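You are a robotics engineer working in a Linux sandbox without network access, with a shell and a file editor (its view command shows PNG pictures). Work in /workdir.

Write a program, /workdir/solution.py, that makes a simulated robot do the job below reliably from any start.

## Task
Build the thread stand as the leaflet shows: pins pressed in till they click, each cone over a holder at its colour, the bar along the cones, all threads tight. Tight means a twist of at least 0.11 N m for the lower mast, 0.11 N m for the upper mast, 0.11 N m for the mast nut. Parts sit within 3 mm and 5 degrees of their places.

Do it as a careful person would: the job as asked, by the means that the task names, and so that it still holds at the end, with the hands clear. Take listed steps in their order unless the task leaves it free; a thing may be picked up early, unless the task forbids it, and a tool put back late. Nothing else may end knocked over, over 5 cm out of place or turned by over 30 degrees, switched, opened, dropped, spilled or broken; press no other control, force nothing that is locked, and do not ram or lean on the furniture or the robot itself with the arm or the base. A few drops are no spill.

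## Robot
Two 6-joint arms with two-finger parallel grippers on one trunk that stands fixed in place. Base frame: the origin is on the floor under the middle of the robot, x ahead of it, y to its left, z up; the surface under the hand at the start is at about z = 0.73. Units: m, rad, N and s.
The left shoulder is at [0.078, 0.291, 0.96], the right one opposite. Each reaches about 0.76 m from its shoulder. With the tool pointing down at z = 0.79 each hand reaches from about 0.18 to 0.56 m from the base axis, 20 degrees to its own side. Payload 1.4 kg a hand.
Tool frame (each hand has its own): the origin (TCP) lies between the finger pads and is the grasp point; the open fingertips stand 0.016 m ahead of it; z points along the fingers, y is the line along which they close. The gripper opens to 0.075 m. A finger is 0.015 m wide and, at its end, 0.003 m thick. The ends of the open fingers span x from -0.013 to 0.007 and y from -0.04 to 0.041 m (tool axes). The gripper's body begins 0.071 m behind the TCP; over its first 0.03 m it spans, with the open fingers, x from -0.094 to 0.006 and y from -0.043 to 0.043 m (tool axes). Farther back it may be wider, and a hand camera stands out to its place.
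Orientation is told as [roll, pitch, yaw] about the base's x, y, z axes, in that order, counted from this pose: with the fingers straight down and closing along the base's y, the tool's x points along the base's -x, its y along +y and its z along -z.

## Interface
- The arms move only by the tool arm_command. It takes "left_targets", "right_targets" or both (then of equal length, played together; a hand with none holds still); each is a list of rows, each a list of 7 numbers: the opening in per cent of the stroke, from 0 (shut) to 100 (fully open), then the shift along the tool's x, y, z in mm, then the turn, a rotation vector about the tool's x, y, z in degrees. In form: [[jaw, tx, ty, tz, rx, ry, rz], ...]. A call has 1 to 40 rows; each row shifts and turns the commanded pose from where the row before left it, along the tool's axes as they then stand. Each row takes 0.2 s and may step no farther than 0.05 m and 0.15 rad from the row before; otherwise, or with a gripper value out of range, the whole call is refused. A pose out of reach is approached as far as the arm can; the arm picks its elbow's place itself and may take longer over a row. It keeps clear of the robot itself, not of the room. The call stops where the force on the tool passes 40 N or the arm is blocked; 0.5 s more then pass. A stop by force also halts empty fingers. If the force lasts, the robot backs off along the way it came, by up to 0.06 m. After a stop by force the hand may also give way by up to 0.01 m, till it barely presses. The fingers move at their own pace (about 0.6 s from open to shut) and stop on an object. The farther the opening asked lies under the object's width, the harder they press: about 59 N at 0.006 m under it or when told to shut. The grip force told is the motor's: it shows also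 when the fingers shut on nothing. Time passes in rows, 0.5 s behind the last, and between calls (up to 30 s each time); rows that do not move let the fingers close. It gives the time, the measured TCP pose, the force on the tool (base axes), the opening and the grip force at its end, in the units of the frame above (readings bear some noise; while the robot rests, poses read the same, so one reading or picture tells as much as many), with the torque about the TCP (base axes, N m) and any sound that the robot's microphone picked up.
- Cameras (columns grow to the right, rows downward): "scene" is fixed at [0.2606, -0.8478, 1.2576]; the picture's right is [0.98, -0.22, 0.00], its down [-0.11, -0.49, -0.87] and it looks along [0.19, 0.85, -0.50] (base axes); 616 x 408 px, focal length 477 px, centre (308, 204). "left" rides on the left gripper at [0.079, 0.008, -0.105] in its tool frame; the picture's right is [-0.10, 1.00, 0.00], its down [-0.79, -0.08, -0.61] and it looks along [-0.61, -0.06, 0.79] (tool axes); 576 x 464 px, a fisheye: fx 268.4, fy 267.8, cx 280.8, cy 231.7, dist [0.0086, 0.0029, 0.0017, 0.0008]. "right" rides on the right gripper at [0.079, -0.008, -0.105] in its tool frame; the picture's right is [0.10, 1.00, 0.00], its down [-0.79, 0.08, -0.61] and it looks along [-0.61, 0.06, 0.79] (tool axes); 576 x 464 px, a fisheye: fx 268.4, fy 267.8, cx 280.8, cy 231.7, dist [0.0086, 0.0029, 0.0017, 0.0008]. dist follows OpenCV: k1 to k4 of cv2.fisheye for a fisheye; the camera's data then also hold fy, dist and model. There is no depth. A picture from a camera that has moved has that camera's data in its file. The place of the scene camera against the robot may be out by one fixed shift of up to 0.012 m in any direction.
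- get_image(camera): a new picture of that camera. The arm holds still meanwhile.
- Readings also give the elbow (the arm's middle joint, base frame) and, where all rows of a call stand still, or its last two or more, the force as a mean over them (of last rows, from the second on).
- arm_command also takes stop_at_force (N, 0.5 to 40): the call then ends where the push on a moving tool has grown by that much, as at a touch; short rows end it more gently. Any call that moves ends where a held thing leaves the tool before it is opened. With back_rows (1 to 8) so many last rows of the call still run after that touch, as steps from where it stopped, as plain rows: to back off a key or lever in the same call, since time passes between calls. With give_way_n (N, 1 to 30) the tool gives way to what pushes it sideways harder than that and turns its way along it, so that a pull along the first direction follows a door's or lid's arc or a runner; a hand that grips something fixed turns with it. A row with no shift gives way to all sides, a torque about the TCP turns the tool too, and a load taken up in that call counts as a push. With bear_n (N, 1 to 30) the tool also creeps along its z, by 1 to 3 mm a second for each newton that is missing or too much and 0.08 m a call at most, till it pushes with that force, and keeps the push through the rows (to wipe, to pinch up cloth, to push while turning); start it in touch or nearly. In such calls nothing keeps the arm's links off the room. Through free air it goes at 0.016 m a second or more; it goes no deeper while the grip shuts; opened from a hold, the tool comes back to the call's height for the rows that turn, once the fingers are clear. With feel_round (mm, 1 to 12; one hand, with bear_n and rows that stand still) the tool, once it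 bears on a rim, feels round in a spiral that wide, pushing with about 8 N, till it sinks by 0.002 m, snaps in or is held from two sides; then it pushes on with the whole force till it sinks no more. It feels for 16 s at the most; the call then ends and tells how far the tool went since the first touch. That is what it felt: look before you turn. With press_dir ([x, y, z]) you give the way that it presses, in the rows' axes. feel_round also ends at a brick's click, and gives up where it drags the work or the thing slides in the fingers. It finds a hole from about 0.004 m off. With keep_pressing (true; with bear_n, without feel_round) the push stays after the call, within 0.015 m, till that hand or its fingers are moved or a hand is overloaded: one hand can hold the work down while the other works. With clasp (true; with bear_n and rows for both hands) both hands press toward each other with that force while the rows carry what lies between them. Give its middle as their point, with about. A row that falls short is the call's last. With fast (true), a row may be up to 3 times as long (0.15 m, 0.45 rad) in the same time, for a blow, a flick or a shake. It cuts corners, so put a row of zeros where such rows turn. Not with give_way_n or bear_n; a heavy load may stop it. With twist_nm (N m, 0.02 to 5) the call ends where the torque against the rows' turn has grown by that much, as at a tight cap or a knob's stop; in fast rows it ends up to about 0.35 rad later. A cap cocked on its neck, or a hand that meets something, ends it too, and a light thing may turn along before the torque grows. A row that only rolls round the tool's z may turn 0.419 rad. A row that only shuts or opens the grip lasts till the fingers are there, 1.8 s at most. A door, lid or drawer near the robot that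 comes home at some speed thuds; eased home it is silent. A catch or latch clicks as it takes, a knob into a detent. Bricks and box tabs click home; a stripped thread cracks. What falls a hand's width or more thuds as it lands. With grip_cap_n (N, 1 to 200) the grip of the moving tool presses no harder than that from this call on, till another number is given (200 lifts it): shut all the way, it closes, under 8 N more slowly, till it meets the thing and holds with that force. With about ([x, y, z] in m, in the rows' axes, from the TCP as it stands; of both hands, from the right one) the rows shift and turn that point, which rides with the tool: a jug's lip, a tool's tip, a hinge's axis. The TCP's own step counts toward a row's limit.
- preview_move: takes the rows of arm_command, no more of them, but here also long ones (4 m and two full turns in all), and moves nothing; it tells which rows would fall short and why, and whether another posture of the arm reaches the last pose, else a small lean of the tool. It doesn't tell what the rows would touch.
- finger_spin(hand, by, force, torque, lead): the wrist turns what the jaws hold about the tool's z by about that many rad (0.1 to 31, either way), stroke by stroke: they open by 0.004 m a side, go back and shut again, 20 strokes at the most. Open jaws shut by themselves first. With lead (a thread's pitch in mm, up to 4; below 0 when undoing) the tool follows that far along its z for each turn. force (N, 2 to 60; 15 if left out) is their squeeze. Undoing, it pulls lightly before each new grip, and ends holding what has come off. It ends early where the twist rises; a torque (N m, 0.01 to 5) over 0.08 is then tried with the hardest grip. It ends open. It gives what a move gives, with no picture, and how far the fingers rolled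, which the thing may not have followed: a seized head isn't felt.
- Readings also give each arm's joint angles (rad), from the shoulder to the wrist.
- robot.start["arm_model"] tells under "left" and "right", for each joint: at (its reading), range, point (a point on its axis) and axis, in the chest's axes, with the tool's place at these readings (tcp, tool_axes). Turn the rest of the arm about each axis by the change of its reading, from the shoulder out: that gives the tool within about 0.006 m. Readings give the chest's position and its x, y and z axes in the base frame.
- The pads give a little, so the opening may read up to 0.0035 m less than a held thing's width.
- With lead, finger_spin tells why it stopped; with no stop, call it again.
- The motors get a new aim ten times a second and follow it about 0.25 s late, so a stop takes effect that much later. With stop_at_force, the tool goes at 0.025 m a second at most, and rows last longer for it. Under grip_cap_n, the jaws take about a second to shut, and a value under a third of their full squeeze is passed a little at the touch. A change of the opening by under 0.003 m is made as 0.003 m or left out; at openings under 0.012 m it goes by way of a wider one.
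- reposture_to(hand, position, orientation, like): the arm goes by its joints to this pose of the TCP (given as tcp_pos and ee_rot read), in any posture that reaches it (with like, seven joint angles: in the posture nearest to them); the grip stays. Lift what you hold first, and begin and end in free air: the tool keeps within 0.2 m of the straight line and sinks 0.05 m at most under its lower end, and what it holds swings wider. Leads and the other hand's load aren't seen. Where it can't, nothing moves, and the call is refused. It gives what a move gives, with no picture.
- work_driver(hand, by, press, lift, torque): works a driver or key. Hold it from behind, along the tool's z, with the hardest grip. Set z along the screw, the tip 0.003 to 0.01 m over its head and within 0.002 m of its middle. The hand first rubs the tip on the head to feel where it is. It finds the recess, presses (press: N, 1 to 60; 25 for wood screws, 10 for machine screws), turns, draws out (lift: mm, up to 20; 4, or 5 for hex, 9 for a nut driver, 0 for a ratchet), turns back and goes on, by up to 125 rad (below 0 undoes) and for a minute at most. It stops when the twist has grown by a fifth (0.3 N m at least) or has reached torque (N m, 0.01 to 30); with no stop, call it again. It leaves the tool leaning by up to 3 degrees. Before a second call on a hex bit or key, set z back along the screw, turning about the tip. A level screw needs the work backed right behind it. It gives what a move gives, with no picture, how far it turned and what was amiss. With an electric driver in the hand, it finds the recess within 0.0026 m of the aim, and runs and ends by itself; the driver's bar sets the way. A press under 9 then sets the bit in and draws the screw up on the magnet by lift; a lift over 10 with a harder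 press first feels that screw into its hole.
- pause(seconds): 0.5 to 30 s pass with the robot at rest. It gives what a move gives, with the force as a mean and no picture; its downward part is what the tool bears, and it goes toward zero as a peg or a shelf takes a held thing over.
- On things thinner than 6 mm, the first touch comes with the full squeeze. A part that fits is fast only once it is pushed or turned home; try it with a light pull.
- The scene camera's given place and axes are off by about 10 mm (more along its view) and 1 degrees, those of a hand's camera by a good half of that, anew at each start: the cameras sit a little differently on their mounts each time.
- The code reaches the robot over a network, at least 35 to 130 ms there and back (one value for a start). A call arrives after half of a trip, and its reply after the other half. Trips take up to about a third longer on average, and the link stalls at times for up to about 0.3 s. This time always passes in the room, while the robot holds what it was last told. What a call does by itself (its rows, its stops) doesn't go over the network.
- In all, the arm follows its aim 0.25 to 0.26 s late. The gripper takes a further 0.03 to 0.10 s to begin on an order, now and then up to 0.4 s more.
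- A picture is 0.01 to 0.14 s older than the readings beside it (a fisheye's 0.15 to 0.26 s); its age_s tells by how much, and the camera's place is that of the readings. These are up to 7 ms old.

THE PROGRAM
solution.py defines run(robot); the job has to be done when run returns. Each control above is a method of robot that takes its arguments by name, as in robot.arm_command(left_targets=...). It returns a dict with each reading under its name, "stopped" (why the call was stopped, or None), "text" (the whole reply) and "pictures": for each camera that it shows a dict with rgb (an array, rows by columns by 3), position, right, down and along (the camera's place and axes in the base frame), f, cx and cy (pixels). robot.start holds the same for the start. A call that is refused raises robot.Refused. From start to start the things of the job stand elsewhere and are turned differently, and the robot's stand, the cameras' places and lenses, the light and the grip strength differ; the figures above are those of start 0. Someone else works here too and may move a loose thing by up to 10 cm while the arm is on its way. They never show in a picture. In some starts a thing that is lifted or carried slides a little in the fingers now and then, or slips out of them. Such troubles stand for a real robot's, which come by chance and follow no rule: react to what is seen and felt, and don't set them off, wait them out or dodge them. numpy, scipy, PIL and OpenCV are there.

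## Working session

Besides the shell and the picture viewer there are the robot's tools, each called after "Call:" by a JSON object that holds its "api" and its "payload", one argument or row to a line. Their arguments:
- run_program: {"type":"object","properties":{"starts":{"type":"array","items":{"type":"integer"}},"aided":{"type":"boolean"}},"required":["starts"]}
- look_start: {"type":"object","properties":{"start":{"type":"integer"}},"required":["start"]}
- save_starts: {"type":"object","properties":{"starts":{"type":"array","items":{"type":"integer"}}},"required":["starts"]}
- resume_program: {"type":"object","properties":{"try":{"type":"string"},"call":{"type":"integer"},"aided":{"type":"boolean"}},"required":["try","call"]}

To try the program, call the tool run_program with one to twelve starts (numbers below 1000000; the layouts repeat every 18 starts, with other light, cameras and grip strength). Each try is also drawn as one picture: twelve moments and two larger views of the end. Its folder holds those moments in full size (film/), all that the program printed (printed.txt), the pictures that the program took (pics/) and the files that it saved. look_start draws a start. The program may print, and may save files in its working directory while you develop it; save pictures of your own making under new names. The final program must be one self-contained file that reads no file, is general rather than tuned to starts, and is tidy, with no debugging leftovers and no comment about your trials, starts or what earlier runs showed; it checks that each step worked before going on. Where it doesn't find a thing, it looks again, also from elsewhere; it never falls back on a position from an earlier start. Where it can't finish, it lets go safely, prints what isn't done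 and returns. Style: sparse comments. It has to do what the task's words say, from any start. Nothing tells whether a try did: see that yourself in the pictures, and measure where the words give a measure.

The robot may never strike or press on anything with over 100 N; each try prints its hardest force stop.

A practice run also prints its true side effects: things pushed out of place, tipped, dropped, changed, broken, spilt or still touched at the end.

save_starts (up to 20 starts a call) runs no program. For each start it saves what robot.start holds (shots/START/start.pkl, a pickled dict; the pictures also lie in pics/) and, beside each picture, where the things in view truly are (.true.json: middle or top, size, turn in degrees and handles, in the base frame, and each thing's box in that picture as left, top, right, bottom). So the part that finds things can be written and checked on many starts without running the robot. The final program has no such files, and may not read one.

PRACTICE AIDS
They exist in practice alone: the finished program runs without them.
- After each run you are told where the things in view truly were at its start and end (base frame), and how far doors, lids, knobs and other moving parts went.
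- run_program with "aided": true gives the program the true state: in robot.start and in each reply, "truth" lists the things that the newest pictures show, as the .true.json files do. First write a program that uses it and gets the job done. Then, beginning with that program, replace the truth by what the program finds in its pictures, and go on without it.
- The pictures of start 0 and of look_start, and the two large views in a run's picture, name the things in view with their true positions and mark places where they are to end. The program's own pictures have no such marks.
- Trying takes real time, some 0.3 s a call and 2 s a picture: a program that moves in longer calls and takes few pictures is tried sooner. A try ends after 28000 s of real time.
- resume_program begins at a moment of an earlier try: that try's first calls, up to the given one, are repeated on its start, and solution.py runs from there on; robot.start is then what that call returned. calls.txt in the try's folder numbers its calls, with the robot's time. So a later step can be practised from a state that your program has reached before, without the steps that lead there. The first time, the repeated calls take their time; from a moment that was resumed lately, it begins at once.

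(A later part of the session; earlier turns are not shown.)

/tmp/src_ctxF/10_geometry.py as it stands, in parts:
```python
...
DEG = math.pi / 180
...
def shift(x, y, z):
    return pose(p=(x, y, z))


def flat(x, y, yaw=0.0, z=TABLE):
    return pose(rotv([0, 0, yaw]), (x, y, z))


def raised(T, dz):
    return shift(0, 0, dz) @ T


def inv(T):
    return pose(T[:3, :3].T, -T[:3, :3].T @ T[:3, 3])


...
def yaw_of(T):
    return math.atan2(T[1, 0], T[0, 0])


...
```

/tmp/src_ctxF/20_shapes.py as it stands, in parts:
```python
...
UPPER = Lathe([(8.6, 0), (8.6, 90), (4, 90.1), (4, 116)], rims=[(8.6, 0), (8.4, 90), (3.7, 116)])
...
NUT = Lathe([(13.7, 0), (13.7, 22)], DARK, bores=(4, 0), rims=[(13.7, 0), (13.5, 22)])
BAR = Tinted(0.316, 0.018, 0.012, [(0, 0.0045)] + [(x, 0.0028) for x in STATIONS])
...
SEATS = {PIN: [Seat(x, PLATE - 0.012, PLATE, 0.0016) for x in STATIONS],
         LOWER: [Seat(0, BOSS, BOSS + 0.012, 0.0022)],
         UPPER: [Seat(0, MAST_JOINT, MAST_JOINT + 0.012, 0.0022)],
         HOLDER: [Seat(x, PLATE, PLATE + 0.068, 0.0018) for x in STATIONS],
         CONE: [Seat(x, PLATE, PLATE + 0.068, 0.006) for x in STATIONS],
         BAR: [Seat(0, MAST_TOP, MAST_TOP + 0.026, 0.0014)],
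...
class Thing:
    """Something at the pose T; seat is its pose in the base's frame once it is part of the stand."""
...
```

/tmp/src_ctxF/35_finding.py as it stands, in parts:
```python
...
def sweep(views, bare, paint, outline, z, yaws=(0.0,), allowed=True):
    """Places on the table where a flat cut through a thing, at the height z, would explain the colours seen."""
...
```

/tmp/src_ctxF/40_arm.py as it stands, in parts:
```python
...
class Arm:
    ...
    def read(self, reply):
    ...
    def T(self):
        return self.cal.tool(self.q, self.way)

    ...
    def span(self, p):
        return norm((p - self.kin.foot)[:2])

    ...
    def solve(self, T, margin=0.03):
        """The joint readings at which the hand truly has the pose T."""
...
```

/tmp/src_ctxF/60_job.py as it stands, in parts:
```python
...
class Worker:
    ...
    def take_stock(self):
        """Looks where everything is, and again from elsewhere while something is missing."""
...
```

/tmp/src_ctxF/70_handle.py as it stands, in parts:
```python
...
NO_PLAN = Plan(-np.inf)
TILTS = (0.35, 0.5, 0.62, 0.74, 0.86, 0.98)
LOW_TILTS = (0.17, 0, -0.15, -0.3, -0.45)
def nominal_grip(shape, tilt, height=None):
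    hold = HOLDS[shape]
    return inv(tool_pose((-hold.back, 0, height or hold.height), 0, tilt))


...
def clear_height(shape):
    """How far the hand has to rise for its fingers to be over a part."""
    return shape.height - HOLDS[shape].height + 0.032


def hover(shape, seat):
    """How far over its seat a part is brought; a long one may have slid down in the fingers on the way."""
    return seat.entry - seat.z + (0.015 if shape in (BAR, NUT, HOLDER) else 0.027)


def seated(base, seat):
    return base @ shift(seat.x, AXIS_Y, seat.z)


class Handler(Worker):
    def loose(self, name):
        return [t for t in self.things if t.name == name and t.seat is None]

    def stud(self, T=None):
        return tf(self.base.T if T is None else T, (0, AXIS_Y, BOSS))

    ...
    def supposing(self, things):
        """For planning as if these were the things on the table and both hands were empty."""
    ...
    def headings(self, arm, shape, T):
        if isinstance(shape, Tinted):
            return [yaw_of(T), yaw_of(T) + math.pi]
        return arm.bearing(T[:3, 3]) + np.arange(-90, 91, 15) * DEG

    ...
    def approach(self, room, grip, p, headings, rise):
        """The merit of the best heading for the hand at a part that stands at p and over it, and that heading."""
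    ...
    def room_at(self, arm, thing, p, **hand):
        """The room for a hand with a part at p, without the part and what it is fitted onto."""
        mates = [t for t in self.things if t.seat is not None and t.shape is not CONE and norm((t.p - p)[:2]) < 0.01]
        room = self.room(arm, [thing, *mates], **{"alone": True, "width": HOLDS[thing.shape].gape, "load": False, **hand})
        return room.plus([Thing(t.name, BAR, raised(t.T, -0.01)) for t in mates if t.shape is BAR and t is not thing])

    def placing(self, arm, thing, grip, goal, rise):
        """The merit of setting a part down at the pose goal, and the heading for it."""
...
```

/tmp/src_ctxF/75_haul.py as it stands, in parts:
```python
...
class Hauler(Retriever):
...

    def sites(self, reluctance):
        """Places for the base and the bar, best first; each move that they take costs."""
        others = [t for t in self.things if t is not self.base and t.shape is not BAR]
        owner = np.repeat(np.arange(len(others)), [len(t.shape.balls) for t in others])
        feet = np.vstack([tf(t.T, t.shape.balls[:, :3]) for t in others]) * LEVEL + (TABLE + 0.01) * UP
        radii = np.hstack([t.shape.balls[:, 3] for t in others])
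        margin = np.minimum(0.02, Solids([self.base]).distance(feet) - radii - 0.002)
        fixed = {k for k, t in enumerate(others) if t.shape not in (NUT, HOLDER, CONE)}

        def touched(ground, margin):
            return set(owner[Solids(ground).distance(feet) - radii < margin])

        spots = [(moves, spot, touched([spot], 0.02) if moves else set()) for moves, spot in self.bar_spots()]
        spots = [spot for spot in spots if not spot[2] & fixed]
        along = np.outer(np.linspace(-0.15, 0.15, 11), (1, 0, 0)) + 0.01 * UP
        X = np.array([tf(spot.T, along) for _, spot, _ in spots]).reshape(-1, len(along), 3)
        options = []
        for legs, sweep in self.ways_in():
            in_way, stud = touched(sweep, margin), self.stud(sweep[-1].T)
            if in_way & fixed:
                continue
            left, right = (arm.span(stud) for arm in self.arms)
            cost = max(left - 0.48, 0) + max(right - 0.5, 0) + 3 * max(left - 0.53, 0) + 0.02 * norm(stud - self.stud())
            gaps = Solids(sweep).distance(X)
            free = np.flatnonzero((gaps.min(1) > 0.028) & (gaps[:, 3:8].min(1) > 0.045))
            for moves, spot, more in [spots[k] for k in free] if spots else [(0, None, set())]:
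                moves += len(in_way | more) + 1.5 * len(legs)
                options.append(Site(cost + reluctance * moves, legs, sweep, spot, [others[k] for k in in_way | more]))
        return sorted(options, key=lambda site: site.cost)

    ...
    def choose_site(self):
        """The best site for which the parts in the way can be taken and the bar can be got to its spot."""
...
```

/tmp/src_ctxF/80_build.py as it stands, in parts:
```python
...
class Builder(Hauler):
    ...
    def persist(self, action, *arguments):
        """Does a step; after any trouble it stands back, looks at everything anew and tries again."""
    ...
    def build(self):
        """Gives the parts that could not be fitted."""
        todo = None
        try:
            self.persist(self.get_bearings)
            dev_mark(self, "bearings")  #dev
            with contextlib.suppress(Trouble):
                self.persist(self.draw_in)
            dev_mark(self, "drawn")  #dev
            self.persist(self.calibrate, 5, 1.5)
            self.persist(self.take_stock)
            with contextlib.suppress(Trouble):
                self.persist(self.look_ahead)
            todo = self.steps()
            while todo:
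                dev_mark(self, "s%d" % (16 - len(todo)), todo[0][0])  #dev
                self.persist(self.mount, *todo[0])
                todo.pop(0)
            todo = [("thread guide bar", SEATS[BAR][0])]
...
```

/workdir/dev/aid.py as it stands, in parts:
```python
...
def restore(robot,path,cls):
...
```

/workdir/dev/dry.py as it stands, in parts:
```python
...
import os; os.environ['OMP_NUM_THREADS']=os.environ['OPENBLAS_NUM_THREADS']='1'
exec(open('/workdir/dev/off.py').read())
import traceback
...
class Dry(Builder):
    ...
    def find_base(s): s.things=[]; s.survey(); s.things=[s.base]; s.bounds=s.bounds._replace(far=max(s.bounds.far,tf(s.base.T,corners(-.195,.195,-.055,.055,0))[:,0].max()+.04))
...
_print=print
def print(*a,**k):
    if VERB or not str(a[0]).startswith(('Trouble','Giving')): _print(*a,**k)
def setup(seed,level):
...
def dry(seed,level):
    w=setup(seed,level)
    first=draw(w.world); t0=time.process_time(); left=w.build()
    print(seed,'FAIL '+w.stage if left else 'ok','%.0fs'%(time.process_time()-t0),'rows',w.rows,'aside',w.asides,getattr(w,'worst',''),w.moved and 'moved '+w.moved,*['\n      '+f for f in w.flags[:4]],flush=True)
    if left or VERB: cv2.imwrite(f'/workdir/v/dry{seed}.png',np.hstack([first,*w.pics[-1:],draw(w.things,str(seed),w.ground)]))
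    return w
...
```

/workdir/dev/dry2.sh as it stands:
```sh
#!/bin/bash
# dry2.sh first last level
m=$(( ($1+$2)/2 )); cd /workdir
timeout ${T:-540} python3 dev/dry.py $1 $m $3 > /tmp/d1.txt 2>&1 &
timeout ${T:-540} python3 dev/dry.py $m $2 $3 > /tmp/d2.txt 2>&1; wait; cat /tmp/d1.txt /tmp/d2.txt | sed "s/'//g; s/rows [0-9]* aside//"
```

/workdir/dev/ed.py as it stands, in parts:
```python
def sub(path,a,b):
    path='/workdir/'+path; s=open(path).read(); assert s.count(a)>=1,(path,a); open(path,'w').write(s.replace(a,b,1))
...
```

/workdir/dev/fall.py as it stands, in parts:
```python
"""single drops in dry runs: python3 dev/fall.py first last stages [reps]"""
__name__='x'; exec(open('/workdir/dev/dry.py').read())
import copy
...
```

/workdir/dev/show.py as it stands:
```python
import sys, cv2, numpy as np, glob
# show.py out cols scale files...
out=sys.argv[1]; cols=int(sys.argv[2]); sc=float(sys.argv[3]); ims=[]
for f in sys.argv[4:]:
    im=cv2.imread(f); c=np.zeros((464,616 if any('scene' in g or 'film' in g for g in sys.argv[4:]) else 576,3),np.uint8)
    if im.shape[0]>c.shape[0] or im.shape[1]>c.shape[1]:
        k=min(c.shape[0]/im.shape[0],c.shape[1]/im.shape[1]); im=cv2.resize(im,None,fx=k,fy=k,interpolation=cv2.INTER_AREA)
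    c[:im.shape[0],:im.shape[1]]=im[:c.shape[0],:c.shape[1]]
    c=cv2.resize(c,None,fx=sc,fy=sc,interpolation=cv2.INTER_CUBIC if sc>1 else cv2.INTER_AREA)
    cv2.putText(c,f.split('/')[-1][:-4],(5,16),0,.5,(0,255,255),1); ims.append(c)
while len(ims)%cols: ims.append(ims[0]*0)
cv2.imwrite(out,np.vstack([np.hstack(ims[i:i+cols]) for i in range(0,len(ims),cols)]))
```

```bash
cd /workdir && sed -n 60,140p dev/dry.py | cut -c1-260; cat dev/off.py | cut -c1-200; sed -n 1,40p runs/049_start166/out.txt | cut -c1-330
```

```text
            if g<-.004: w.flag('TOUCH %.0f %s'%(g*1e3,by))
        s.way=0.; s.q=Q[-1]; s.command=s.reading=poses[-1]
        if jaws: s.jaw=jaws[-1]
        if s.jaw: s.width=s.jaw
        elif s.held: s.width=HOLDS[s.held.shape].across-.001
        else: s.width=w.expect
        return True
    def realign(s): s.adrift=False
    def strain(s,*a): return np.zeros(6)
def where(): return '<'.join(f.name for f in traceback.extract_stack()[-3:-8:-1] if f.name not in('follow','slide'))
_press=Mating.press
Mating.press=lambda s,z,f:_press(s,z-.0015*(sys._getframe(1).f_code.co_name=='offer'),f)
Mating.press_in=lambda s,seat:s.press(PLATE-.012,1) or True
class Dry(Builder):
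    def flag(s,m):
        if m not in s.flags: s.flags.append(m)
    def look(s,arm):
        for a in s.arms:
            if a.held: a.held.T=a.T@a.grip
        return Dummy
    def cover(s,v): pass
    def sight(s,thing,v):
        if thing is s.base and sys._getframe(1).f_code.co_name=='haul' and s.hauled:
            s.hauled=False; return thing.T@shift(0,AXIS_Y,0)@flat(*s.rng.normal(0,.003,2),s.rng.normal(0,.04),0)@shift(0,-AXIS_Y,0)
        s.hauled=sys._getframe(1).f_code.co_name=='haul'
        return thing.T
    def haul(s,*a): s.expect=.007; super().haul(*a)
    def grasp(s,plan):
        s.expect=HOLDS[plan.thing.shape].across-.001; s.picks+=1
        if s.picks==s.victim and (plan.thing.shape not in FAST or s.loose(plan.thing.name)):
            g=[g for g in groups(s.things) if plan.thing in g][0]
            if nudge(s.rng,g,s.things,.1,.3,lim=s.bounds.left-.07): s.moved=g[0].name; raise Trouble('moved')
        return super().grasp(plan)
    def check_things(s,v): pass
    def frame_in(s,v): return s.base.T
    def search(s,*a): pass
    def pick(s,plan):
        s.src=plan.thing.p.copy(); super().pick(plan)
    def offer(s,arm,seat):
        t=arm.held; s.offers+=1
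        if s.offers in s.drops and not t.fallen:
            goal=seated(s.base.T,seat)[:3,3]; rest=[x for x in s.things if x is not t]; top=relief(rest); S=Solids(rest+CHEST)
            for _ in range(500):
                p=s.src+s.rng.uniform(0,.8)*(goal-s.src)+s.rng.normal(0,.04,3); sh=t.shape
                if sh is BAR: sh=EDGEWISE; T=flat(*p[:2],s.rng.uniform(0,7))
                else: T=flat(*p[:2],s.rng.uniform(0,7))@stance(sh,math.pi if sh in(HOLDER,NUT) and s.rng.random()<.25 else lying(sh))
                z=lookup(top,tf(T,sh.middle)[None,:2])[0]
                if z>.025: continue
                T=raised(T,z)
                if (S.distance(tf(T,sh.balls[:,:3]))-sh.balls[:,3]).min()>-.001 and p[0]>.2: break
            else: return super().offer(arm,seat)
            t.T,t.shape,t.fallen,t.under=T,sh,True,[s.base]*int(z>0); arm.held=None; arm.width=0
            s.asides.append('DROP '+t.name[-6:]+' on'*int(z>0)+' inv'*int(lean_of(T)>3)); s.pics.append(draw(s.things,t.name,s.ground)); raise Slip(t)
        return super().offer(arm,seat)
    def regard_held(s,arm,v,d=False):
        if s.sides and s.side_view(arm) is None: s.flag('noside '+arm.held.name[-6:])
    def bar_turn(s,bar):
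        if all(s.vantage(arm,bar,lambda way:0,.17) is None for arm in s.arms): s.flag('no bar view')
        return 0
    def examine(s,*a): return 1,np.zeros(6)
    def find_base(s): s.things=[]; s.survey(); s.things=[s.base]; s.bounds=s.bounds._replace(far=max(s.bounds.far,tf(s.base.T,corners(-.195,.195,-.055,.055,0))[:,0].max()+.04))
    def calibrate(s,count,doubt):
        for arm in s.arms:
            s.rest(s.other(arm)); arm.jaw=STROKE; Q=list(s.calibration_looks(arm,count))
            if len(Q)<count: s.flag('few looks')
            for q in Q[:2]: s.go(arm,q)
    def list_things(s,views): s.things=list(s.world)
def dev_note(w,*a):
    if VERB and a[0] in('plan','aside','site','rescue','passes'): print('  ',*map(fmt,a))
    if a[0]=='plan' and a[1]<getattr(w,'worst',(9,))[0] and a[1]>-9: w.worst=(round(float(a[1]),2),a[2][1][-6:])
    if a[0]=='site': w.asides.append('site %.2f %.2f'%tuple(a[2])+' bar'*bool(a[3])+' legs %d'%len(a[1]))
    if a[0]=='aside': w.asides.append(a[1].split()[-1])
    if a[0]=='passes': w.asides+=['lay']*len(a[2])
def dev_mark(w,*a): w.stage=a[0]
def dev_lag(*a): pass
def dev_fit(*a): pass
def dev_trouble(w):
    e=sys.exc_info()
    if str(e[1])!='moved': w.flag('%s: %s @%s'%(w.stage,e[1],'<'.join(f.name for f in traceback.extract_tb(e[2])[::-1][:4])))
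_print=print
def print(*a,**k):
import glob,sys,time
for p in sorted(glob.glob('/workdir/src/*.py'))+['/workdir/dev/aid.py']: exec(compile(open(p).read(),p,'exec'))
SETS=sorted(glob.glob('/workdir/runs/0*/data.pk'))
def load(path):
    d=undump(path); w=d['w']; w.things=[]; G=w.base.T@inv(d['B0'])
    for v in d["sv"]+d["cv"]: revive(v); v.hands=[h+(None,None) if len(h)==4 else h for h in v.hands]; w.cover(v)
    T=truth_things(d['truth'])
    for t in d['truth']:
        if t['name']=='mast nut': T.append(Thing('mast nut',NUT,flat(*t['centre'][:2])))
    P=np.array([t.p for t in T if t.shape is PIN]); e=P[P[:,1].argmax()]-P[P[:,1].argmin()]
    T.append(Thing('pin rack',PIN_RACK,flat(*P.mean(0)[:2],math.atan2(e[1],e[0]))))
    P=np.array([t.p for t in T if t.shape in(LOWER,UPPER)]); e=P[1]-P[0]
    T.append(Thing('mast rack',MAST_RACK,flat(*P.mean(0)[:2],math.atan2(e[1],e[0]))))
    for t in T: t.T=G@t.T
    d['things']=T; return d
  #20 base l0.50/0.38 l0.77/0.50 l0.78/0.56 l0.76/0.63 r0.80/0.38 r0.83/0.43 r0.80/0.42 r0.53/0.25
  #46 misfits [1.49 0.69 5.45 1.06 0.61 0.24 1.58 0.4  0.33 1.5  0.94 0.23 0.36 0.38 1.26 0.51 1.1  0.19]
  #64 base found 0.80 [ 0.07 -0.95 -0.08  0.02  0.02  0.  ]
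    brown thr 0.77 [ 664. -447.  730.] 10;    blue thre 0.87 [ 392. -313.  730.] 7;    black thr 0.84 [ 534. -400.  730.] 9;    red threa 0.85 [ 374. -423.  730.] 9;    thread gu 0.88 [ 480. -141.  730.] 5;    pin block 0.52 [481. 150. 730.] 9999;    peg board 0.49 [653. 247. 730.] 9999;  #64 slot lower mast ('peg board', -0.03)
  #64 slot lower mast ('peg board', 0.03) False 0.86
    lower mas 0.86 [645. 276. 746.] 9;  #64 slot upper mast ('peg board', -0.03) False 0.66
    upper mas 0.66 [661. 218. 746.] 8;  #64 slot spool pin ('pin block', -0.066) False 0.76
    spool pin 0.76 [484.  84. 736.] 5;  #64 slot spool pin ('pin block', -0.022) False 0.75
    spool pin 0.75 [482. 128. 736.] 5;  #64 slot spool pin ('pin block', 0.022) False 0.72
    spool pin 0.72 [479. 172. 736.] 5;  #64 slot spool pin ('pin block', 0.066) False 0.75
    spool pin 0.75 [477. 216. 736.] 5;    cone hold 0.75 [398. 232. 730.] 4;    cone hold 0.74 [475. 354. 730.] 5;    cone hold 0.75 [394.  58. 730.] 4;    cone hold 0.74 [ 375. -146.  730.] 5;    mast nut 0.79 [ 609. -346.  730.] 9999;  #64 missing []

MARK bearings t=0 checkpoint bearings call 64 real 100 cpu 22
  #64 site [array([ 0.56, -0.01])] [np.float64(0.5815932273523787), np.float64(0.5734458985277211)] (array([0.43, 0.  , 0.73]), 1.5707963267948966) ['cone holder']
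  #64 aside cone holder 1.57 1 (array([0.43, 0.3 , 0.73]), 0.0, 'left')
  #67 sight cone holder [ 0.79 -0.25  0.06  0.   -0.02  0.  ] score 0.43 n 87 share 1.00 ([0.394, 0.062], 0.73, 10.0, 0)
  #70 gripped 39.40 59.30 [-1.27 -0.1  -0.09  0.01 -0.12  0.16]
  #73 held -2.9 1.1 cone holder [ 0.16  0.1   1.11  0.01  0.04 -0.  ] score 0.62 n 70 share 0.81 ([0.419, 0.302], 0.761, 60.0, 1)
  #78 sight cone holder [ 0.2   0.47  0.44  0.03 -0.04  0.  ] score 0.53 n 87 share 1.00 ([0.418, 0.302], 0.73, 60.0, 0)
  #80 sight thread guide bar [-0.36  1.83  0.45  0.11  0.11 -0.33] score 0.85 n 182 share 0.86 ([0.482, -0.136], 0.73, -85.0, 0)
  #84 gripped 16.80 59.20 [-0.79 -0.4  -0.59 -0.51 -0.15 -0.08]
  #87 held -2.8 0.8 thread guide bar [ 0.03 -0.14  0.83 -0.   -0.18 -0.26] score 0.89 n 99 share 0.62 ([0.421, 0.006], 0.75, -89.0, 1)
  #92 sight thread guide bar [ 0.52 -0.32  1.55 -0.01 -0.13  0.14] score 0.93 n 135 share 0.84 ([0.425, 0.005], 0.73, -89.0, 0)
  #95 sight cone stand base [-1.45  2.58 -0.65  0.    0.17 -0.08] score 0.72 n 250 share 0.79 ([0.636, -0.1], 0.73, 73.0, 0)
  #99 pull 9.6 [-7.99  4.74  0.  ] 6.73 [ 9.1 -7.4 -2.6] 0.01
  #100 pull 11.0 [-8.23  6.12  0.  ] 6.73 [11.2 -8.4 -3.2] 0.01
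# 101 stopped in row 4 (right hand): the arm was blocked; the commanded pose is now the measured one
  #101 pull 6.0 [-11.38   6.48   0.  ] 4.92 [-0.6 -0.9 -1.8] 0.01
  #102 pull 7.1 [-11.77  10.89   0.  ] 5.99 [ 5.5 -6.  -2.7] 0.01
  #103 pull 8.5 [-12.01  12.11   0.  ] 6.38 [10.  -6.5 -2.8] 0.01
  #104 pull 9.7 [-13.3   14.56   0.  ] 6.98 [ 7.3 -7.6 -4.2] 0.01
  #105 pull 10.8 [-15.24  18.64   0.  ] 7.17 [11.8 -7.3 -3.8] 0.01
  #106 pull 11.0 [-21.62  30.19   0.  ] 7.84 [15.6 -5.  -6.3] 0.01
  #107 pull 11.2 [-28.15  41.72   0.  ] 8.36 [15.7 -5.2 -5.7] 0.01
  #108 pull 11.1 [-35.97  55.12   0.  ] 8.08 [ 9.4 -6.6 -7.7] 0.01
  #109 pull 11.0 [-44.57  68.85   0.  ] 8.36 [14.7 -4.7 -5.1] 0.01
  #110 pull 11.2 [-52.52  79.32   0.  ] 8.18 [ 15.7  -3.1 -12. ] 0.01
  #111 pull 11.4 [-61.65  89.51   0.  ] 8.02 [11.8 -4.9 -9.8] 0.01
  #112 pull 11.6 [-71.04  97.85   0.  ] 7.97 [14.5 -4.2 -4.6] 0.01
  #115 sight cone stand base [-0.92 -9.96  0.42 -0.05 -0.06 -1.16] score 0.78 n 251 share 0.79 ([0.573, -0.008], 0.73, 72.0, 0)
```

```bash
cd /workdir && sed -n 140,175p dev/dry.py | cut -c1-300; cat > dev/t44.py <<'E'
exec(open('/workdir/dev/off.py').read())
class R: start={}; Refused=Exception
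w=restore(R,'/workdir/runs/049_start166/s0.ck',Builder)
def best(arm,shape,site):
    earlier=list(SEATS)[:list(SEATS).index(shape)]
    things=[Thing('part',sh,seated(site,s),np.eye(4)) for sh in earlier for s in SEATS[sh]]+[Thing('base',w.base.shape,site)]
    seat=SEATS[shape][0]; part=Thing('x',shape,np.eye(4))
    with w.supposing(things):
        return max((w.placing(arm,part,nominal_grip(shape,t),seated(site,seat),hover(shape,seat))[0]-.5*t,t) for t in TILTS)
for a in w.arms: print(a.name,a.cal.x[:6]/DEG)
for shape,n in((BAR,'bar'),(NUT,'nut'),(UPPER,'upper')):
  for yaw in (65,73,90,107):
    if shape is not BAR and yaw!=73: continue
    print(n,yaw)
    for y in (-.16,-.12,-.08,-.04,0,.04,.08):
        print('%5.2f'%y,' | '.join(' '.join('%4.1f'%max(best(a,shape,flat(x,y,yaw*DEG))[0],-9) for x in np.arange(.46,.61,.02)) for a in w.arms))
E
time python3 dev/t44.py
```

```text
def print(*a,**k):
    if VERB or not str(a[0]).startswith(('Trouble','Giving')): _print(*a,**k)
def setup(seed,level):
    class R: start=pickle.load(open(f'/workdir/shots/{seed%18}/start.pkl','rb')); Refused=KeyError
    w=Dry(R); w.world,w.rng=layout(seed,level); w.base=w.world[[t.name for t in w.world].index('cone stand base')]; w.base.shape.order=COLOURS
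    w.flags,w.calls,w.rows,w.picks,w.asides,w.stage,w.moved,w.hauled=[],0,0,0,[],'start','',False
    w.offers=0; w.pics=[]; w.drops=set(w.rng.choice(np.arange(1,20),int(os.environ.get('DROPS',0)),False))
    w.victim=int(w.rng.integers(1,19)) if level else -1; w.sides=bool(os.environ.get('SIDES'))
    for a in w.arms:
        a.__class__=DryArm; a.w=w; a.friction=np.zeros(6); a.learn=no_learn; a.cal.set(a.cal.MEAN+w.rng.normal(size=29)*a.cal.SIGMA*(level>0)*.8)
    return w
def dry(seed,level):
    w=setup(seed,level)
    first=draw(w.world); t0=time.process_time(); left=w.build()
    print(seed,'FAIL '+w.stage if left else 'ok','%.0fs'%(time.process_time()-t0),'rows',w.rows,'aside',w.asides,getattr(w,'worst',''),w.moved and 'moved '+w.moved,*['\n      '+f for f in w.flags[:4]],flush=True)
    if left or VERB: cv2.imwrite(f'/workdir/v/dry{seed}.png',np.hstack([first,*w.pics[-1:],draw(w.things,str(seed),w.ground)]))
    return w
if __name__=='__main__':
    for seed in range(int(sys.argv[1]),int(sys.argv[2])): dry(seed,float(sys.argv[3]) if len(sys.argv)>3 else 0)
left [ 0.46  0.33 -0.27 -1.33  0.26 -2.12]
right [-0.68 -0.14  0.09  1.34 -1.    1.69]
bar 65
-0.16 -9.0 -9.0 -9.0 -9.0 -9.0 -9.0 -9.0 -9.0 |  0.7  0.7  0.7  0.6  0.6  0.5  0.4  0.4
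-0.12 -9.0 -9.0 -9.0 -9.0 -9.0 -9.0 -9.0 -9.0 |  0.7  0.7  0.6  0.6  0.6  0.5  0.5  0.4
-0.08 -9.0 -9.0 -9.0 -9.0 -9.0 -9.0 -9.0 -9.0 |  0.7  0.7  0.7  0.6  0.6  0.5  0.5  0.4
-0.04 -9.0 -9.0 -9.0 -9.0 -9.0 -9.0 -9.0 -9.0 |  0.7  0.7  0.6  0.6  0.5  0.5  0.5  0.4
 0.00 -9.0 -9.0 -9.0 -9.0 -9.0 -9.0 -9.0 -9.0 |  0.7  0.7  0.6  0.5  0.5  0.5  0.4  0.4
 0.04 -9.0 -9.0 -9.0 -9.0 -9.0 -9.0 -9.0 -9.0 |  0.6  0.6  0.6  0.6  0.5  0.5  0.4  0.3
 0.08 -9.0 -9.0 -9.0 -9.0 -9.0 -9.0 -9.0 -9.0 |  0.6  0.6  0.6  0.5  0.5  0.4  0.4  0.1
bar 73
-0.16 -9.0 -9.0 -9.0 -9.0 -9.0 -9.0 -9.0 -9.0 |  0.7  0.7  0.6  0.5  0.5  0.4  0.3  0.0
-0.12 -9.0 -9.0 -9.0 -9.0 -9.0 -9.0 -9.0 -9.0 |  0.7  0.7  0.6  0.6  0.5  0.4  0.4  0.2
-0.08 -9.0 -9.0 -9.0 -9.0 -9.0 -9.0 -9.0 -9.0 |  0.7  0.6  0.6  0.6  0.5  0.4  0.4  0.2
-0.04 -9.0 -9.0 -9.0 -9.0 -9.0 -9.0 -9.0 -9.0 |  0.6  0.6  0.6  0.5  0.5  0.4  0.4  0.2
 0.00 -9.0 -9.0 -9.0 -9.0 -9.0 -9.0 -9.0 -9.0 |  0.7  0.6  0.5  0.5  0.5  0.4  0.4  0.1
 0.04 -9.0 -9.0 -9.0 -9.0 -9.0 -9.0 -9.0 -9.0 |  0.6  0.6  0.5  0.5  0.5  0.4  0.3 -9.0
 0.08 -9.0 -9.0 -9.0 -9.0 -9.0 -9.0 -9.0 -9.0 |  0.6  0.6  0.5  0.5  0.4  0.3  0.1 -9.0
bar 90
-0.16  0.3  0.1 -9.0 -9.0 -9.0 -9.0 -9.0 -9.0 | -9.0 -9.0 -9.0 -9.0 -9.0 -9.0 -9.0 -9.0
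-0.12  0.4  0.4  0.1 -9.0 -9.0 -9.0 -9.0 -9.0 |  0.6  0.5  0.4 -9.0 -9.0 -9.0 -9.0 -9.0
-0.08  0.4  0.4  0.3 -9.0 -9.0 -9.0 -9.0 -9.0 |  0.6  0.5  0.4  0.2 -9.0 -9.0 -9.0 -9.0
-0.04  0.5  0.4  0.4  0.2 -9.0 -9.0 -9.0 -9.0 |  0.5  0.5  0.4  0.3 -9.0 -9.0 -9.0 -9.0
 0.00  0.5  0.4  0.4  0.2 -9.0 -9.0 -9.0 -9.0 |  0.5  0.4  0.4  0.3 -9.0 -9.0 -9.0 -9.0
 0.04  0.5  0.5  0.4  0.3 -9.0 -9.0 -9.0 -9.0 |  0.5  0.4  0.4  0.2 -9.0 -9.0 -9.0 -9.0
 0.08  0.5  0.5  0.4  0.2 -9.0 -9.0 -9.0 -9.0 |  0.4  0.4  0.3  0.0 -9.0 -9.0 -9.0 -9.0
bar 107
-0.16  0.5  0.4  0.4  0.3 -9.0 -9.0 -9.0 -9.0 | -9.0 -9.0 -9.0 -9.0 -9.0 -9.0 -9.0 -9.0
-0.12  0.6  0.5  0.5  0.4  0.3  0.1 -9.0 -9.0 | -9.0 -9.0 -9.0 -9.0 -9.0 -9.0 -9.0 -9.0
-0.08  0.6  0.6  0.5  0.5  0.4  0.3 -9.0 -9.0 | -9.0 -9.0 -9.0 -9.0 -9.0 -9.0 -9.0 -9.0
-0.04  0.6  0.6  0.5  0.5  0.4  0.4  0.3 -9.0 | -9.0 -9.0 -9.0 -9.0 -9.0 -9.0 -9.0 -9.0
 0.00  0.7  0.6  0.5  0.5  0.5  0.4  0.4  0.1 | -9.0 -9.0 -9.0 -9.0 -9.0 -9.0 -9.0 -9.0
 0.04  0.6  0.6  0.6  0.5  0.5  0.4  0.4  0.2 | -9.0 -9.0 -9.0 -9.0 -9.0 -9.0 -9.0 -9.0
 0.08  0.7  0.6  0.6  0.5  0.5  0.4  0.4  0.2 | -9.0 -9.0 -9.0 -9.0 -9.0 -9.0 -9.0 -9.0
nut 73
-0.16  0.1 -0.1 -0.3 -0.7 -9.0 -9.0 -9.0 -9.0 |  0.8  0.8  0.8  0.8  0.7  0.7  0.6  0.5
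-0.12  0.4  0.3  0.1 -0.1 -0.3 -1.0 -9.0 -9.0 |  0.8  0.8  0.8  0.8  0.7  0.6  0.4  0.3
-0.08  0.6  0.5  0.5  0.3  0.1 -0.1 -0.6 -9.0 |  0.8  0.8  0.8  0.7  0.6  0.4  0.4  0.2
-0.04  0.6  0.6  0.6  0.5  0.4  0.3 -0.1 -0.4 |  0.8  0.8  0.7  0.6  0.4  0.3  0.1 -0.0
 0.00  0.7  0.7  0.6  0.6  0.5  0.5  0.3  0.1 |  0.7  0.7  0.6  0.4  0.2 -0.0 -0.1 -0.2
 0.04  0.8  0.7  0.7  0.6  0.6  0.6  0.5  0.3 |  0.6  0.6  0.2 -0.0 -0.1 -0.3 -0.4 -0.6
 0.08  0.8  0.8  0.8  0.7  0.6  0.6  0.6  0.5 |  0.4 -0.0 -0.2 -0.2 -0.4 -0.5 -0.7 -9.0
upper 73
-0.16  0.5  0.3  0.1 -0.1 -0.6 -9.0 -9.0 -9.0 |  0.8  0.8  0.8  0.8  0.8  0.8  0.7  0.6
-0.12  0.6  0.5  0.5  0.3  0.1 -0.1 -0.7 -9.0 |  0.8  0.8  0.8  0.8  0.8  0.7  0.7  0.6
-0.08  0.6  0.6  0.6  0.5  0.3  0.1 -0.1 -0.4 |  0.8  0.8  0.8  0.8  0.7  0.7  0.6  0.6
-0.04  0.8  0.7  0.6  0.6  0.6  0.5  0.3  0.1 |  0.8  0.8  0.8  0.7  0.7  0.6  0.6  0.5
 0.00  0.8  0.8  0.7  0.7  0.6  0.6  0.5  0.3 |  0.8  0.8  0.7  0.7  0.6  0.6  0.5  0.3
 0.04  0.8  0.8  0.8  0.7  0.7  0.6  0.6  0.5 |  0.7  0.7  0.6  0.6  0.6  0.5  0.3  0.1
 0.08  0.8  0.8  0.8  0.8  0.7  0.7  0.6  0.6 |  0.6  0.6  0.6  0.5  0.3  0.1 -0.1 -0.4
real	0m33.400s
user	0m33.022s
sys	0m0.158s
```

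```bash
cd /workdir && cat > dev/t45.py <<'E'
exec(open('/workdir/dev/off.py').read())
class R: start={}; Refused=Exception
w=restore(R,'/workdir/runs/049_start166/s14.ck',Builder)
bar=w.loose('thread guide bar')[0]; seat=SEATS[BAR][0]; goal=seated(w.base.T,seat)
print(w.base.p,yaw_of(w.base.T)/DEG,bar.p,yaw_of(bar.T)/DEG,w.bounds)
for arm in w.arms:
    for t in TILTS+LOW_TILTS:
        g=nominal_grip(BAR,t)
        print(arm.name,t,w.placing(arm,bar,g,goal,hover(BAR,seat)),w.approach(w.room_at(arm,bar,bar.p),g,bar.p,w.headings(arm,BAR,bar.T),clear_height(BAR)))
for t in w.things: print(t.name,t.p,t.seat is not None)
E
time python3 dev/t45.py; cat src/50_plan.py
```

```text
[ 0.57 -0.02  0.73] 70.75790914273132 [0.43 0.   0.73] 90.27337874971205 Bounds(left=0.47, right=-0.6, far=np.float64(0.7829964201439941))
left 0.35 (-inf, None) (np.float64(0.6711005936748526), 4.717160339672151)
left 0.5 (-inf, None) (np.float64(0.7039416845385559), 4.717160339672151)
left 0.62 (-inf, None) (np.float64(0.6857884033630783), 4.717160339672151)
left 0.74 (-inf, None) (np.float64(0.5916149236552327), 4.717160339672151)
left 0.86 (-inf, None) (np.float64(0.29247580298403986), 4.717160339672151)
left 0.98 (-inf, None) (-inf, None)
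left 0.17 (-inf, None) (np.float64(0.6608378637399951), 4.717160339672151)
left 0 (-inf, None) (np.float64(0.6805915737542759), 4.717160339672151)
left -0.15 (-inf, None) (np.float64(0.7213381101563775), 4.717160339672151)
left -0.3 (-inf, None) (np.float64(0.5374689113464169), 4.717160339672151)
left -0.45 (-inf, None) (-inf, None)
right 0.35 (-inf, None) (np.float64(0.6765520876402623), 1.5755676860823573)
right 0.5 (-inf, None) (np.float64(0.7098185845289195), 1.5755676860823573)
right 0.62 (-inf, None) (np.float64(0.7516953758163403), 1.5755676860823573)
right 0.74 (-inf, None) (np.float64(0.7914982602345599), 1.5755676860823573)
right 0.86 (np.float64(0.7517294203398274), 1.23495848636766) (-inf, None)
right 0.98 (0.8919816445791545, 1.23495848636766) (-inf, None)
right 0.17 (-inf, None) (np.float64(0.6655359183634727), 1.5755676860823573)
right 0 (-inf, None) (np.float64(0.68436490789789), 1.5755676860823573)
right -0.15 (-inf, None) (np.float64(0.7241526936310009), 1.5755676860823573)
right -0.3 (-inf, None) (np.float64(0.5562832566023461), 1.5755676860823573)
right -0.45 (-inf, None) (-inf, None)
cone stand base [ 0.57 -0.02  0.73] False
brown thread cone [ 0.52 -0.15  0.75] True
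blue thread cone [ 0.55 -0.07  0.75] True
black thread cone [0.59 0.05 0.75] True
red thread cone [0.62 0.12 0.75] True
thread guide bar [0.43 0.   0.73] False
pin block [0.48 0.15 0.73] False
peg board [0.65 0.25 0.73] False
lower mast [ 0.57 -0.01  0.76] True
upper mast [ 0.57 -0.01  0.87] True
spool pin [ 0.52 -0.15  0.74] True
spool pin [ 0.55 -0.07  0.74] True
spool pin [0.62 0.12 0.74] True
spool pin [0.59 0.05 0.74] True
cone holder [ 0.55 -0.07  0.75] True
cone holder [0.59 0.05 0.75] True
cone holder [0.62 0.12 0.75] True
cone holder [ 0.52 -0.15  0.75] True
mast nut [ 0.61 -0.35  0.73] False
# ---------------------------------------------------------------- keeping clear

CHEST = [Thing("slab", Block(0.335, 0.87, 0, 0.14), flat(0, 0)), Thing("pole", Block(0.12, 0.08, 0, 0.7), flat(0, 0))]
# The work area: a wall may stand to its left, other things to its right, and the leaflet leans back from its far end.
Bounds = namedtuple("Bounds", "left right far")


def apart(moving, still):
    """How far each sphere of an arm, in each of its postures, is from the other arm."""
    (X, r), ([Y], s) = moving, still
    return (np.sqrt(np.maximum((X ** 2).sum(-1)[..., None] + (Y ** 2).sum(-1) - 2 * X @ Y.T, 0)) - s).min(-1) - r


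class Room:
    """What one arm has to keep clear of."""

    def __init__(self, arm, other, things, bounds, width=None, load=True):
        self.arm, self.bounds, self.width, self.load = arm, bounds, width, load
        self.things = CHEST + [t for t in things if t is not arm.held and (not other or t is not other.held)]
        self.solids, self.other = Solids(self.things), other.balls(other.q) if other else None

    def plus(self, things):
        self.things = self.things + things
        self.solids = Solids(self.things)
        return self

    def clearance(self, Q):
        X, r = self.arm.balls(Q, self.width, self.load)
        gap = X[..., 2] - TABLE
        low = (gap < 0.34) | (X[..., 0] < 0.15)
        gap[low] = np.minimum(gap[low], self.solids.distance(X[low]))
        left, right, far = self.bounds
        beside = np.maximum(X[..., 1] - right, X[..., 2] - TABLE - 0.28)
        behind = np.maximum(0.8 * (far - X[..., 0]) + 0.58 * (X[..., 2] - TABLE), X[..., 2] - TABLE - 0.28)
        gap = np.min([gap, left - X[..., 1], beside, behind], axis=0)
        own = np.concatenate([X[:, :3], np.tile(self.arm.kin.foot + np.outer([0, 0.04], UP), (len(X), 1, 1))], 1)
        gap[:, 12:] = np.minimum(gap[:, 12:], norm(X[:, 12:, None] - own[:, None], axis=-1).min(-1) - 0.055)
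        if self.other:
            gap = np.minimum(gap, apart((X, 0), self.other) - 0.035)
        return (gap - r).min(-1)

    def above(self, q):
        """Some postures that lift the hand from where q has it."""
        T = self.arm.kin.fk(q)
        out = unit(T[:3, 3] * (1, 1, 0) - self.arm.kin.foot * (1, 1, 0))
        for rise, back in ((0.03, 0), (0.07, 0), (0.13, 0), (0.2, 0.03), (0.03, 0.06), (0.1, 0.08), (0.2, 0.12)):
            for tip in (0, 0.15, 0.3, 0.5):
                lifted = self.arm.kin.ik(pose(rotv(np.cross(out, UP) * tip) @ T[:3, :3],
                                              T[:3, 3] + rise * UP - back * out), 0.05)
                if lifted is not None:
                    yield lifted
                    break

    def route(self, goal, margin=0.025):
        """Waypoints to a posture, or None."""
        kin, rng = self.arm.kin, np.random.default_rng(1)
        ends = np.array([self.arm.q, goal])
        tips, given = kin.fk(ends)[:, :3, 3], self.clearance(ends) - 0.002

        def free(a, b):
            Q = np.linspace(a, b, int(np.abs(a - b) @ REACH / 0.012) + 2)
            away = norm(kin.fk(Q)[:, None, :3, 3] - tips, axis=-1)
            need = np.minimum((given + 0.12 * away).min(1), margin)
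            return all(np.all(self.clearance(Q[k::4]) >= need[k::4]) for k in range(min(4, len(Q))))

        if free(*ends):
            return [goal]
        nodes = [*ends, *self.above(ends[0]), *self.above(goal)]
        for _ in range(40):
            p = tips[0] + rng.random() * (tips[1] - tips[0]) + rng.normal(0, 0.07, 3)
            p[2] = rng.uniform(0.95, 1.2)
            q = kin.ik(tool_pose(p, self.arm.bearing(p) + rng.normal(0, 0.4), rng.uniform(0.2, 1.1)), 0.05)
            nodes += [] if q is None else [q]
        nodes = np.array(nodes)
        nodes = nodes[(np.arange(len(nodes)) < 2) | (self.clearance(nodes) > min(given.min(), margin))]
        cost, checked = np.abs(nodes[:, None] - nodes) @ REACH + 0.1, {(0, 1): False}
        cost[0, 1] = cost[1, 0] = 0
        for _ in range(150):
            before = dijkstra(cost, indices=0, return_predecessors=True)[1]
            if before[1] < 0:
                return None
            path = [1]
            while path[0]:
                path.insert(0, before[path[0]])
            for a, b in zip(path, path[1:]):
                if (a, b) not in checked:
                    checked[a, b] = checked[b, a] = free(nodes[a], nodes[b])
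                if not checked[a, b]:
                    cost[a, b] = cost[b, a] = 0
                    break
            else:
                return list(nodes[path[1:]])
        return None


real	0m0.926s
user	0m1.067s
sys	0m0.060s
```

```bash
cd /workdir && grep -H "^Trouble" runs/0[3-4]*/out.txt | grep -v "free spot" | sed 's/runs\///; s/\/out.txt//' | sort | uniq -c | cut -c1-150; grep -H "base found" runs/0[3-4]*/out.txt | awk -F'[][]' '{split($2,a," "); if (a[1]*a[1]+a[2]*a[2]>36) print}' | cut -c1-150
```

```text
      1 034_start108:Trouble: the mast nut has been moved.
      6 034_start109:Trouble: the left arm was stopped on its way.
      1 036_start125:Trouble: the spool pin isn't in sight.
      1 037_start126:Trouble: the red thread cone has been moved.
      1 037_start127:Trouble: the right hand has no free way.
      1 037_start128:Trouble: the brown thread cone has been moved.
      1 037_start129:Trouble: the cone holder has been moved.
      6 037_start129:Trouble: the cone holder isn't in sight.
      1 037_start129:Trouble: the cone holder slipped out of the left hand.
      1 037_start130:Trouble: the cone holder has been moved.
      5 037_start131:Trouble: the blue thread cone isn't in sight.
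      1 037_start131:Trouble: the blue thread cone slipped out of the right hand.
      3 037_start131:Trouble: the cone stand base isn't where it was.
      1 039_start134:Trouble: the spool pin slipped out of the fingers.
      5 039_start143:Trouble: the fallen spool pin can't be taken.
      1 039_start143:Trouble: the spool pin slipped out of the fingers.
      3 040_start134:Trouble: the mast nut isn't where it was.
      1 040_start134:Trouble: the spool pin slipped out of the fingers.
      2 040_start134:Trouble: the upper mast can't be taken to its place.
      1 040_start134:Trouble: the upper mast slipped out of the fingers.
      1 041_start127:Trouble: a move is out of the left arm's reach.
      1 041_start127:Trouble: the thread guide bar slipped out of the fingers.
      6 042_start127:Trouble: the bar can't be turned back.
      3 043_start127:Trouble: the bar doesn't stay along the cones.
      2 044_start152:Trouble: a pin doesn't click in.
      1 044_start152:Trouble: the black thread cone slipped out of the fingers.
      1 044_start152:Trouble: the cone holder slipped out of the fingers.
      1 044_start152:Trouble: the fingers missed the thread guide bar.
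      1 044_start152:Trouble: the left arm was stopped on its way.
      3 044_start152:Trouble: the left hand doesn't get to the thread guide bar.
      2 044_start152:Trouble: the mast nut slipped out of the fingers.
      1 044_start152:Trouble: the red thread cone slipped out of the fingers.
      1 044_start152:Trouble: the spool pin slipped out of the fingers.
      1 044_start152:Trouble: the thread guide bar isn't where it was.
      2 044_start152:Trouble: the upper mast isn't in sight.
      2 044_start152:Trouble: the upper mast slipped out of the fingers.
      1 044_start153:Trouble: the blue thread cone slipped out of the fingers.
      1 044_start153:Trouble: the cone holder slipped out of the fingers.
      1 044_start153:Trouble: the lower mast slipped out of the fingers.
      1 044_start153:Trouble: the spool pin slipped out of the fingers.
      5 044_start153:Trouble: the thread guide bar is out of reach.
      1 044_start153:Trouble: the thread guide bar slipped out of the fingers.
      5 044_start154:Trouble: a pin doesn't click in.
      1 044_start154:Trouble: the spool pin slipped out of the fingers.
      1 044_start154:Trouble: the thread guide bar has been moved.
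      1 044_start155:Trouble: the fallen spool pin can't be taken.
      5 044_start155:Trouble: the spool pin isn't in sight.
      1 044_start155:Trouble: the spool pin slipped out of the fingers.
      1 048_start158:Trouble: the spool pin isn't seen in its place.
      1 048_start158:Trouble: the upper mast isn't where it was.
      1 048_start160:Trouble: the thread guide bar slipped out of the fingers.
      1 048_start163:Trouble: the mast nut isn't where it was.
      1 049_start167:Trouble: the cone holder has been moved.
runs/041_start127/out.txt:  #773 base found 0.55 [-13.29 -29.61  -0.12   0.     0.02   4.97]
```

```bash
cd /workdir && python3 - <<'E'
import sys; sys.path.insert(0,'dev')
from ed import *
sub('src/70_handle.py','TILTS = (0.35, 0.5, 0.62, 0.74, 0.86, 0.98)','TILTS = (0.35, 0.5, 0.62, 0.72, 0.8, 0.88, 0.98)')
sub('src/75_haul.py','''    def sites(self, reluctance):
''','''    def bar_tilt(self, T):
        """How far a hand has to lean to get the bar onto the mast of a base at T; over 0.8 it can't pick the bar up so."""
        seat = SEATS[BAR][0]
        top = raised(seated(T, seat), hover(BAR, seat))
        return next((tilt for tilt in TILTS for arm in self.arms for turn in (0, math.pi)
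                     if arm.solve(top @ flat(0, 0, turn, 0) @ inv(nominal_grip(BAR, tilt)), 0.07) is not None), 1.2)

    def sites(self, reluctance):
''')
sub('src/75_haul.py','''+ 0.02 * norm(stud - self.stud())
''','''+ 0.02 * norm(stud - self.stud())
            cost += 2 * max(self.bar_tilt(shift(0.012, 0, 0) @ sweep[-1].T) - 0.69, 0)
''')
sub('src/80_build.py','''                self.persist(self.draw_in)
''','''                self.persist(self.draw_in)
                if self.bar_tilt(self.base.T) > 0.8:
                    self.persist(self.draw_in)
''')
E
cat > dev/t46.py <<'E'
import sys; a=sys.argv[1:]; sys.argv=['x']
__name__='d'; exec(open('/workdir/dev/dry.py').read())
for seed in range(int(a[0]),int(a[1])):
    w=setup(seed,float(a[2])); w.find_base(); w.take_stock(); t0=time.time(); s=w.choose_site(); T=s.legs[-1] if s.legs else w.base.T
    _print(seed,'%.1fs'%(time.time()-t0),'yaw %.0f'%(yaw_of(T)%math.pi/DEG),T[:2,3],'legs',len(s.legs),'span',np.array([x.span(w.stud(T)) for x in w.arms]),'tilt',w.bar_tilt(T),w.bar_tilt(shift(.012,0,0)@T),'cost %.2f'%s.cost,[t.name[-6:] for t in s.in_way],s.bar is not None,flush=True)
E
(python3 dev/t46.py 0 9 0 > /tmp/a1.txt & python3 dev/t46.py 9 18 0 > /tmp/a2.txt; wait; cat /tmp/a1.txt /tmp/a2.txt)
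```

```text
0 8.2s yaw 85 [ 0.44 -0.07] legs 1 span [0.53 0.44] tilt 0.35 0.5 cost 0.10 ['st nut'] True
1 4.3s yaw 69 [ 0.43 -0.07] legs 1 span [0.53 0.44] tilt 0.35 0.35 cost 0.12 ['d cone', 'holder'] True
2 3.8s yaw 97 [ 0.44 -0.08] legs 1 span [0.53 0.43] tilt 0.62 0.62 cost 0.13 ['holder', 'holder'] True
3 6.5s yaw 95 [ 0.46 -0.02] legs 1 span [0.52 0.49] tilt 0.62 0.62 cost 0.08 [] True
4 3.8s yaw 73 [ 0.44 -0.15] legs 2 span [0.58 0.4 ] tilt 0.35 0.35 cost 0.42 ['st nut', 'holder', 'd cone', 'holder', 'd cone', 'holder'] True
5 8.9s yaw 80 [ 0.48 -0.04] legs 1 span [0.53 0.49] tilt 0.5 0.5 cost 0.17 ['st nut', 'd cone', 'holder', 'holder'] True
6 8.3s yaw 81 [ 0.43 -0.03] legs 1 span [0.5  0.46] tilt 0.35 0.5 cost 0.09 ['holder', 'holder'] True
7 6.9s yaw 73 [0.45 0.01] legs 1 span [0.48 0.49] tilt 0.5 0.5 cost 0.04 [] True
8 4.5s yaw 112 [ 0.45 -0.05] legs 1 span [0.53 0.47] tilt 0.5 0.5 cost 0.12 ['st nut', 'holder'] True
9 6.0s yaw 85 [0.43 0.01] legs 1 span [0.48 0.49] tilt 0.5 0.5 cost 0.07 ['d cone', 'holder'] True
10 3.8s yaw 83 [ 0.43 -0.13] legs 1 span [0.57 0.41] tilt 0.35 0.5 cost 0.31 ['d cone', 'd cone', 'holder'] True
11 6.2s yaw 97 [ 0.45 -0.06] legs 1 span [0.53 0.45] tilt 0.62 0.62 cost 0.15 ['st nut', 'd cone', 'holder', 'holder'] True
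12 2.3s yaw 95 [0.46 0.01] legs 0 span [0.49 0.49] tilt 0.5 0.5 cost 0.01 [] False
13 3.0s yaw 87 [ 0.43 -0.09] legs 1 span [0.54 0.43] tilt 0.5 0.5 cost 0.18 ['st nut', 'holder', 'holder'] True
14 3.6s yaw 86 [ 0.45 -0.08] legs 1 span [0.55 0.45] tilt 0.5 0.5 cost 0.23 ['st nut', 'd cone', 'holder', 'holder'] True
15 9.3s yaw 79 [0.46 0.03] legs 1 span [0.49 0.52] tilt 0.5 0.62 cost 0.10 ['st nut', 'holder'] True
16 11.9s yaw 86 [0.45 0.  ] legs 1 span [0.49 0.49] tilt 0.5 0.5 cost 0.05 [] True
17 2.6s yaw 92 [ 0.43 -0.08] legs 2 span [0.54 0.44] tilt 0.5 0.62 cost 0.21 ['st nut', 'd cone', 'holder', 'd cone', 'holder'] True
```

```bash
cd /workdir && (T=1500 nohup sh dev/dry2.sh 18 54 1 > /tmp/dry1.txt 2>&1 &) ; grep -h "sight cone holder" runs/04[489]*/out.txt | sed 's/.*score \([0-9.]*\).*/\1/' | sort | tr '\n' ' '; echo; grep -H "sight cone holder" runs/049*/out.txt | grep "score 0.3" | cut -c1-200; cat dev/crop.py; python3 dev/show.py /tmp/a.png 3 0.55 runs/049_start164/o/080_sight.jpg runs/049_start165/o/067_sight.jpg runs/049_start170/o/067_sight.jpg
```

```text
0.33 0.33 0.33 0.34 0.34 0.37 0.38 0.39 0.40 0.41 0.41 0.42 0.42 0.42 0.43 0.44 0.44 0.46 0.46 0.48 0.48 0.49 0.49 0.49 0.49 0.49 0.49 0.49 0.49 0.50 0.50 0.50 0.51 0.51 0.51 0.51 0.51 0.51 0.52 0.52 0.52 0.53 0.53 0.53 0.53 0.53 0.53 0.54 0.54 0.54 0.55 0.55 0.55 0.55 0.55 0.55 0.55 0.56 0.56 0.56 0.56 0.56 0.56 0.56 0.56 0.57 0.57 0.57 0.57 0.57 0.57 0.57 0.58 0.58 0.58 0.58 0.59 0.59 0.59 0.59 0.59 0.60 0.60 0.60 0.60 0.60 0.60 0.60 0.60 0.60 0.61 0.61 0.61 0.61 0.61 0.61 0.62 0.62 0.63 0.63 0.63 0.63 0.64 0.64 0.64 0.64 0.65 0.66 0.66 0.68 
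runs/049_start164/out.txt:  #80 sight cone holder [-0.17 -0.4  -0.    0.01  0.01 -0.  ] score 0.33 n 88 share 1.00 ([0.309, 0.08], 0.73, 174.0, 0)
runs/049_start164/out.txt:  #91 sight cone holder [ 0.01 -0.7  -0.09 -0.02  0.02 -0.01] score 0.37 n 88 share 1.00 ([0.32, -0.15], 0.73, 157.0, 0)
runs/049_start165/out.txt:  #67 sight cone holder [-0.55 -0.22 -0.1   0.02  0.01 -0.01] score 0.33 n 87 share 1.00 ([0.343, 0.081], 0.73, 145.0, 0)
runs/049_start170/out.txt:  #67 sight cone holder [-2.27  1.77 -0.36  0.02  0.06 -0.01] score 0.33 n 87 share 1.00 ([0.327, 0.039], 0.73, 86.0, 0)
"""crop.py RUN half names...: overlays cropped round their green dots -> /tmp/a.png"""
import cv2,numpy as np,sys,glob
d=glob.glob('/workdir/runs/'+sys.argv[1]+'*')[0]+'/o/'; h=int(sys.argv[2]); ims=[]
for n in sys.argv[3:]:
    im=cv2.copyMakeBorder(cv2.imread(d+n+'.jpg'),h,h,h,h,0); I=im.astype(int)
    g=(I[...,1]-I[...,0]>90)&(I[...,1]-I[...,2]>90); cy,cx=[int(np.median(v)) for v in np.nonzero(g)]
    c=cv2.resize(im[cy-h:cy+h,cx-h:cx+h],(380,380),interpolation=cv2.INTER_CUBIC); cv2.putText(c,n,(5,16),0,.5,(0,255,255),1); ims.append(c)
while len(ims)>4 and len(ims)%4: ims.append(ims[0]*0)
cv2.imwrite('/tmp/a.png',np.vstack([np.hstack(ims[i:i+4]) for i in range(0,len(ims),4)]))
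```

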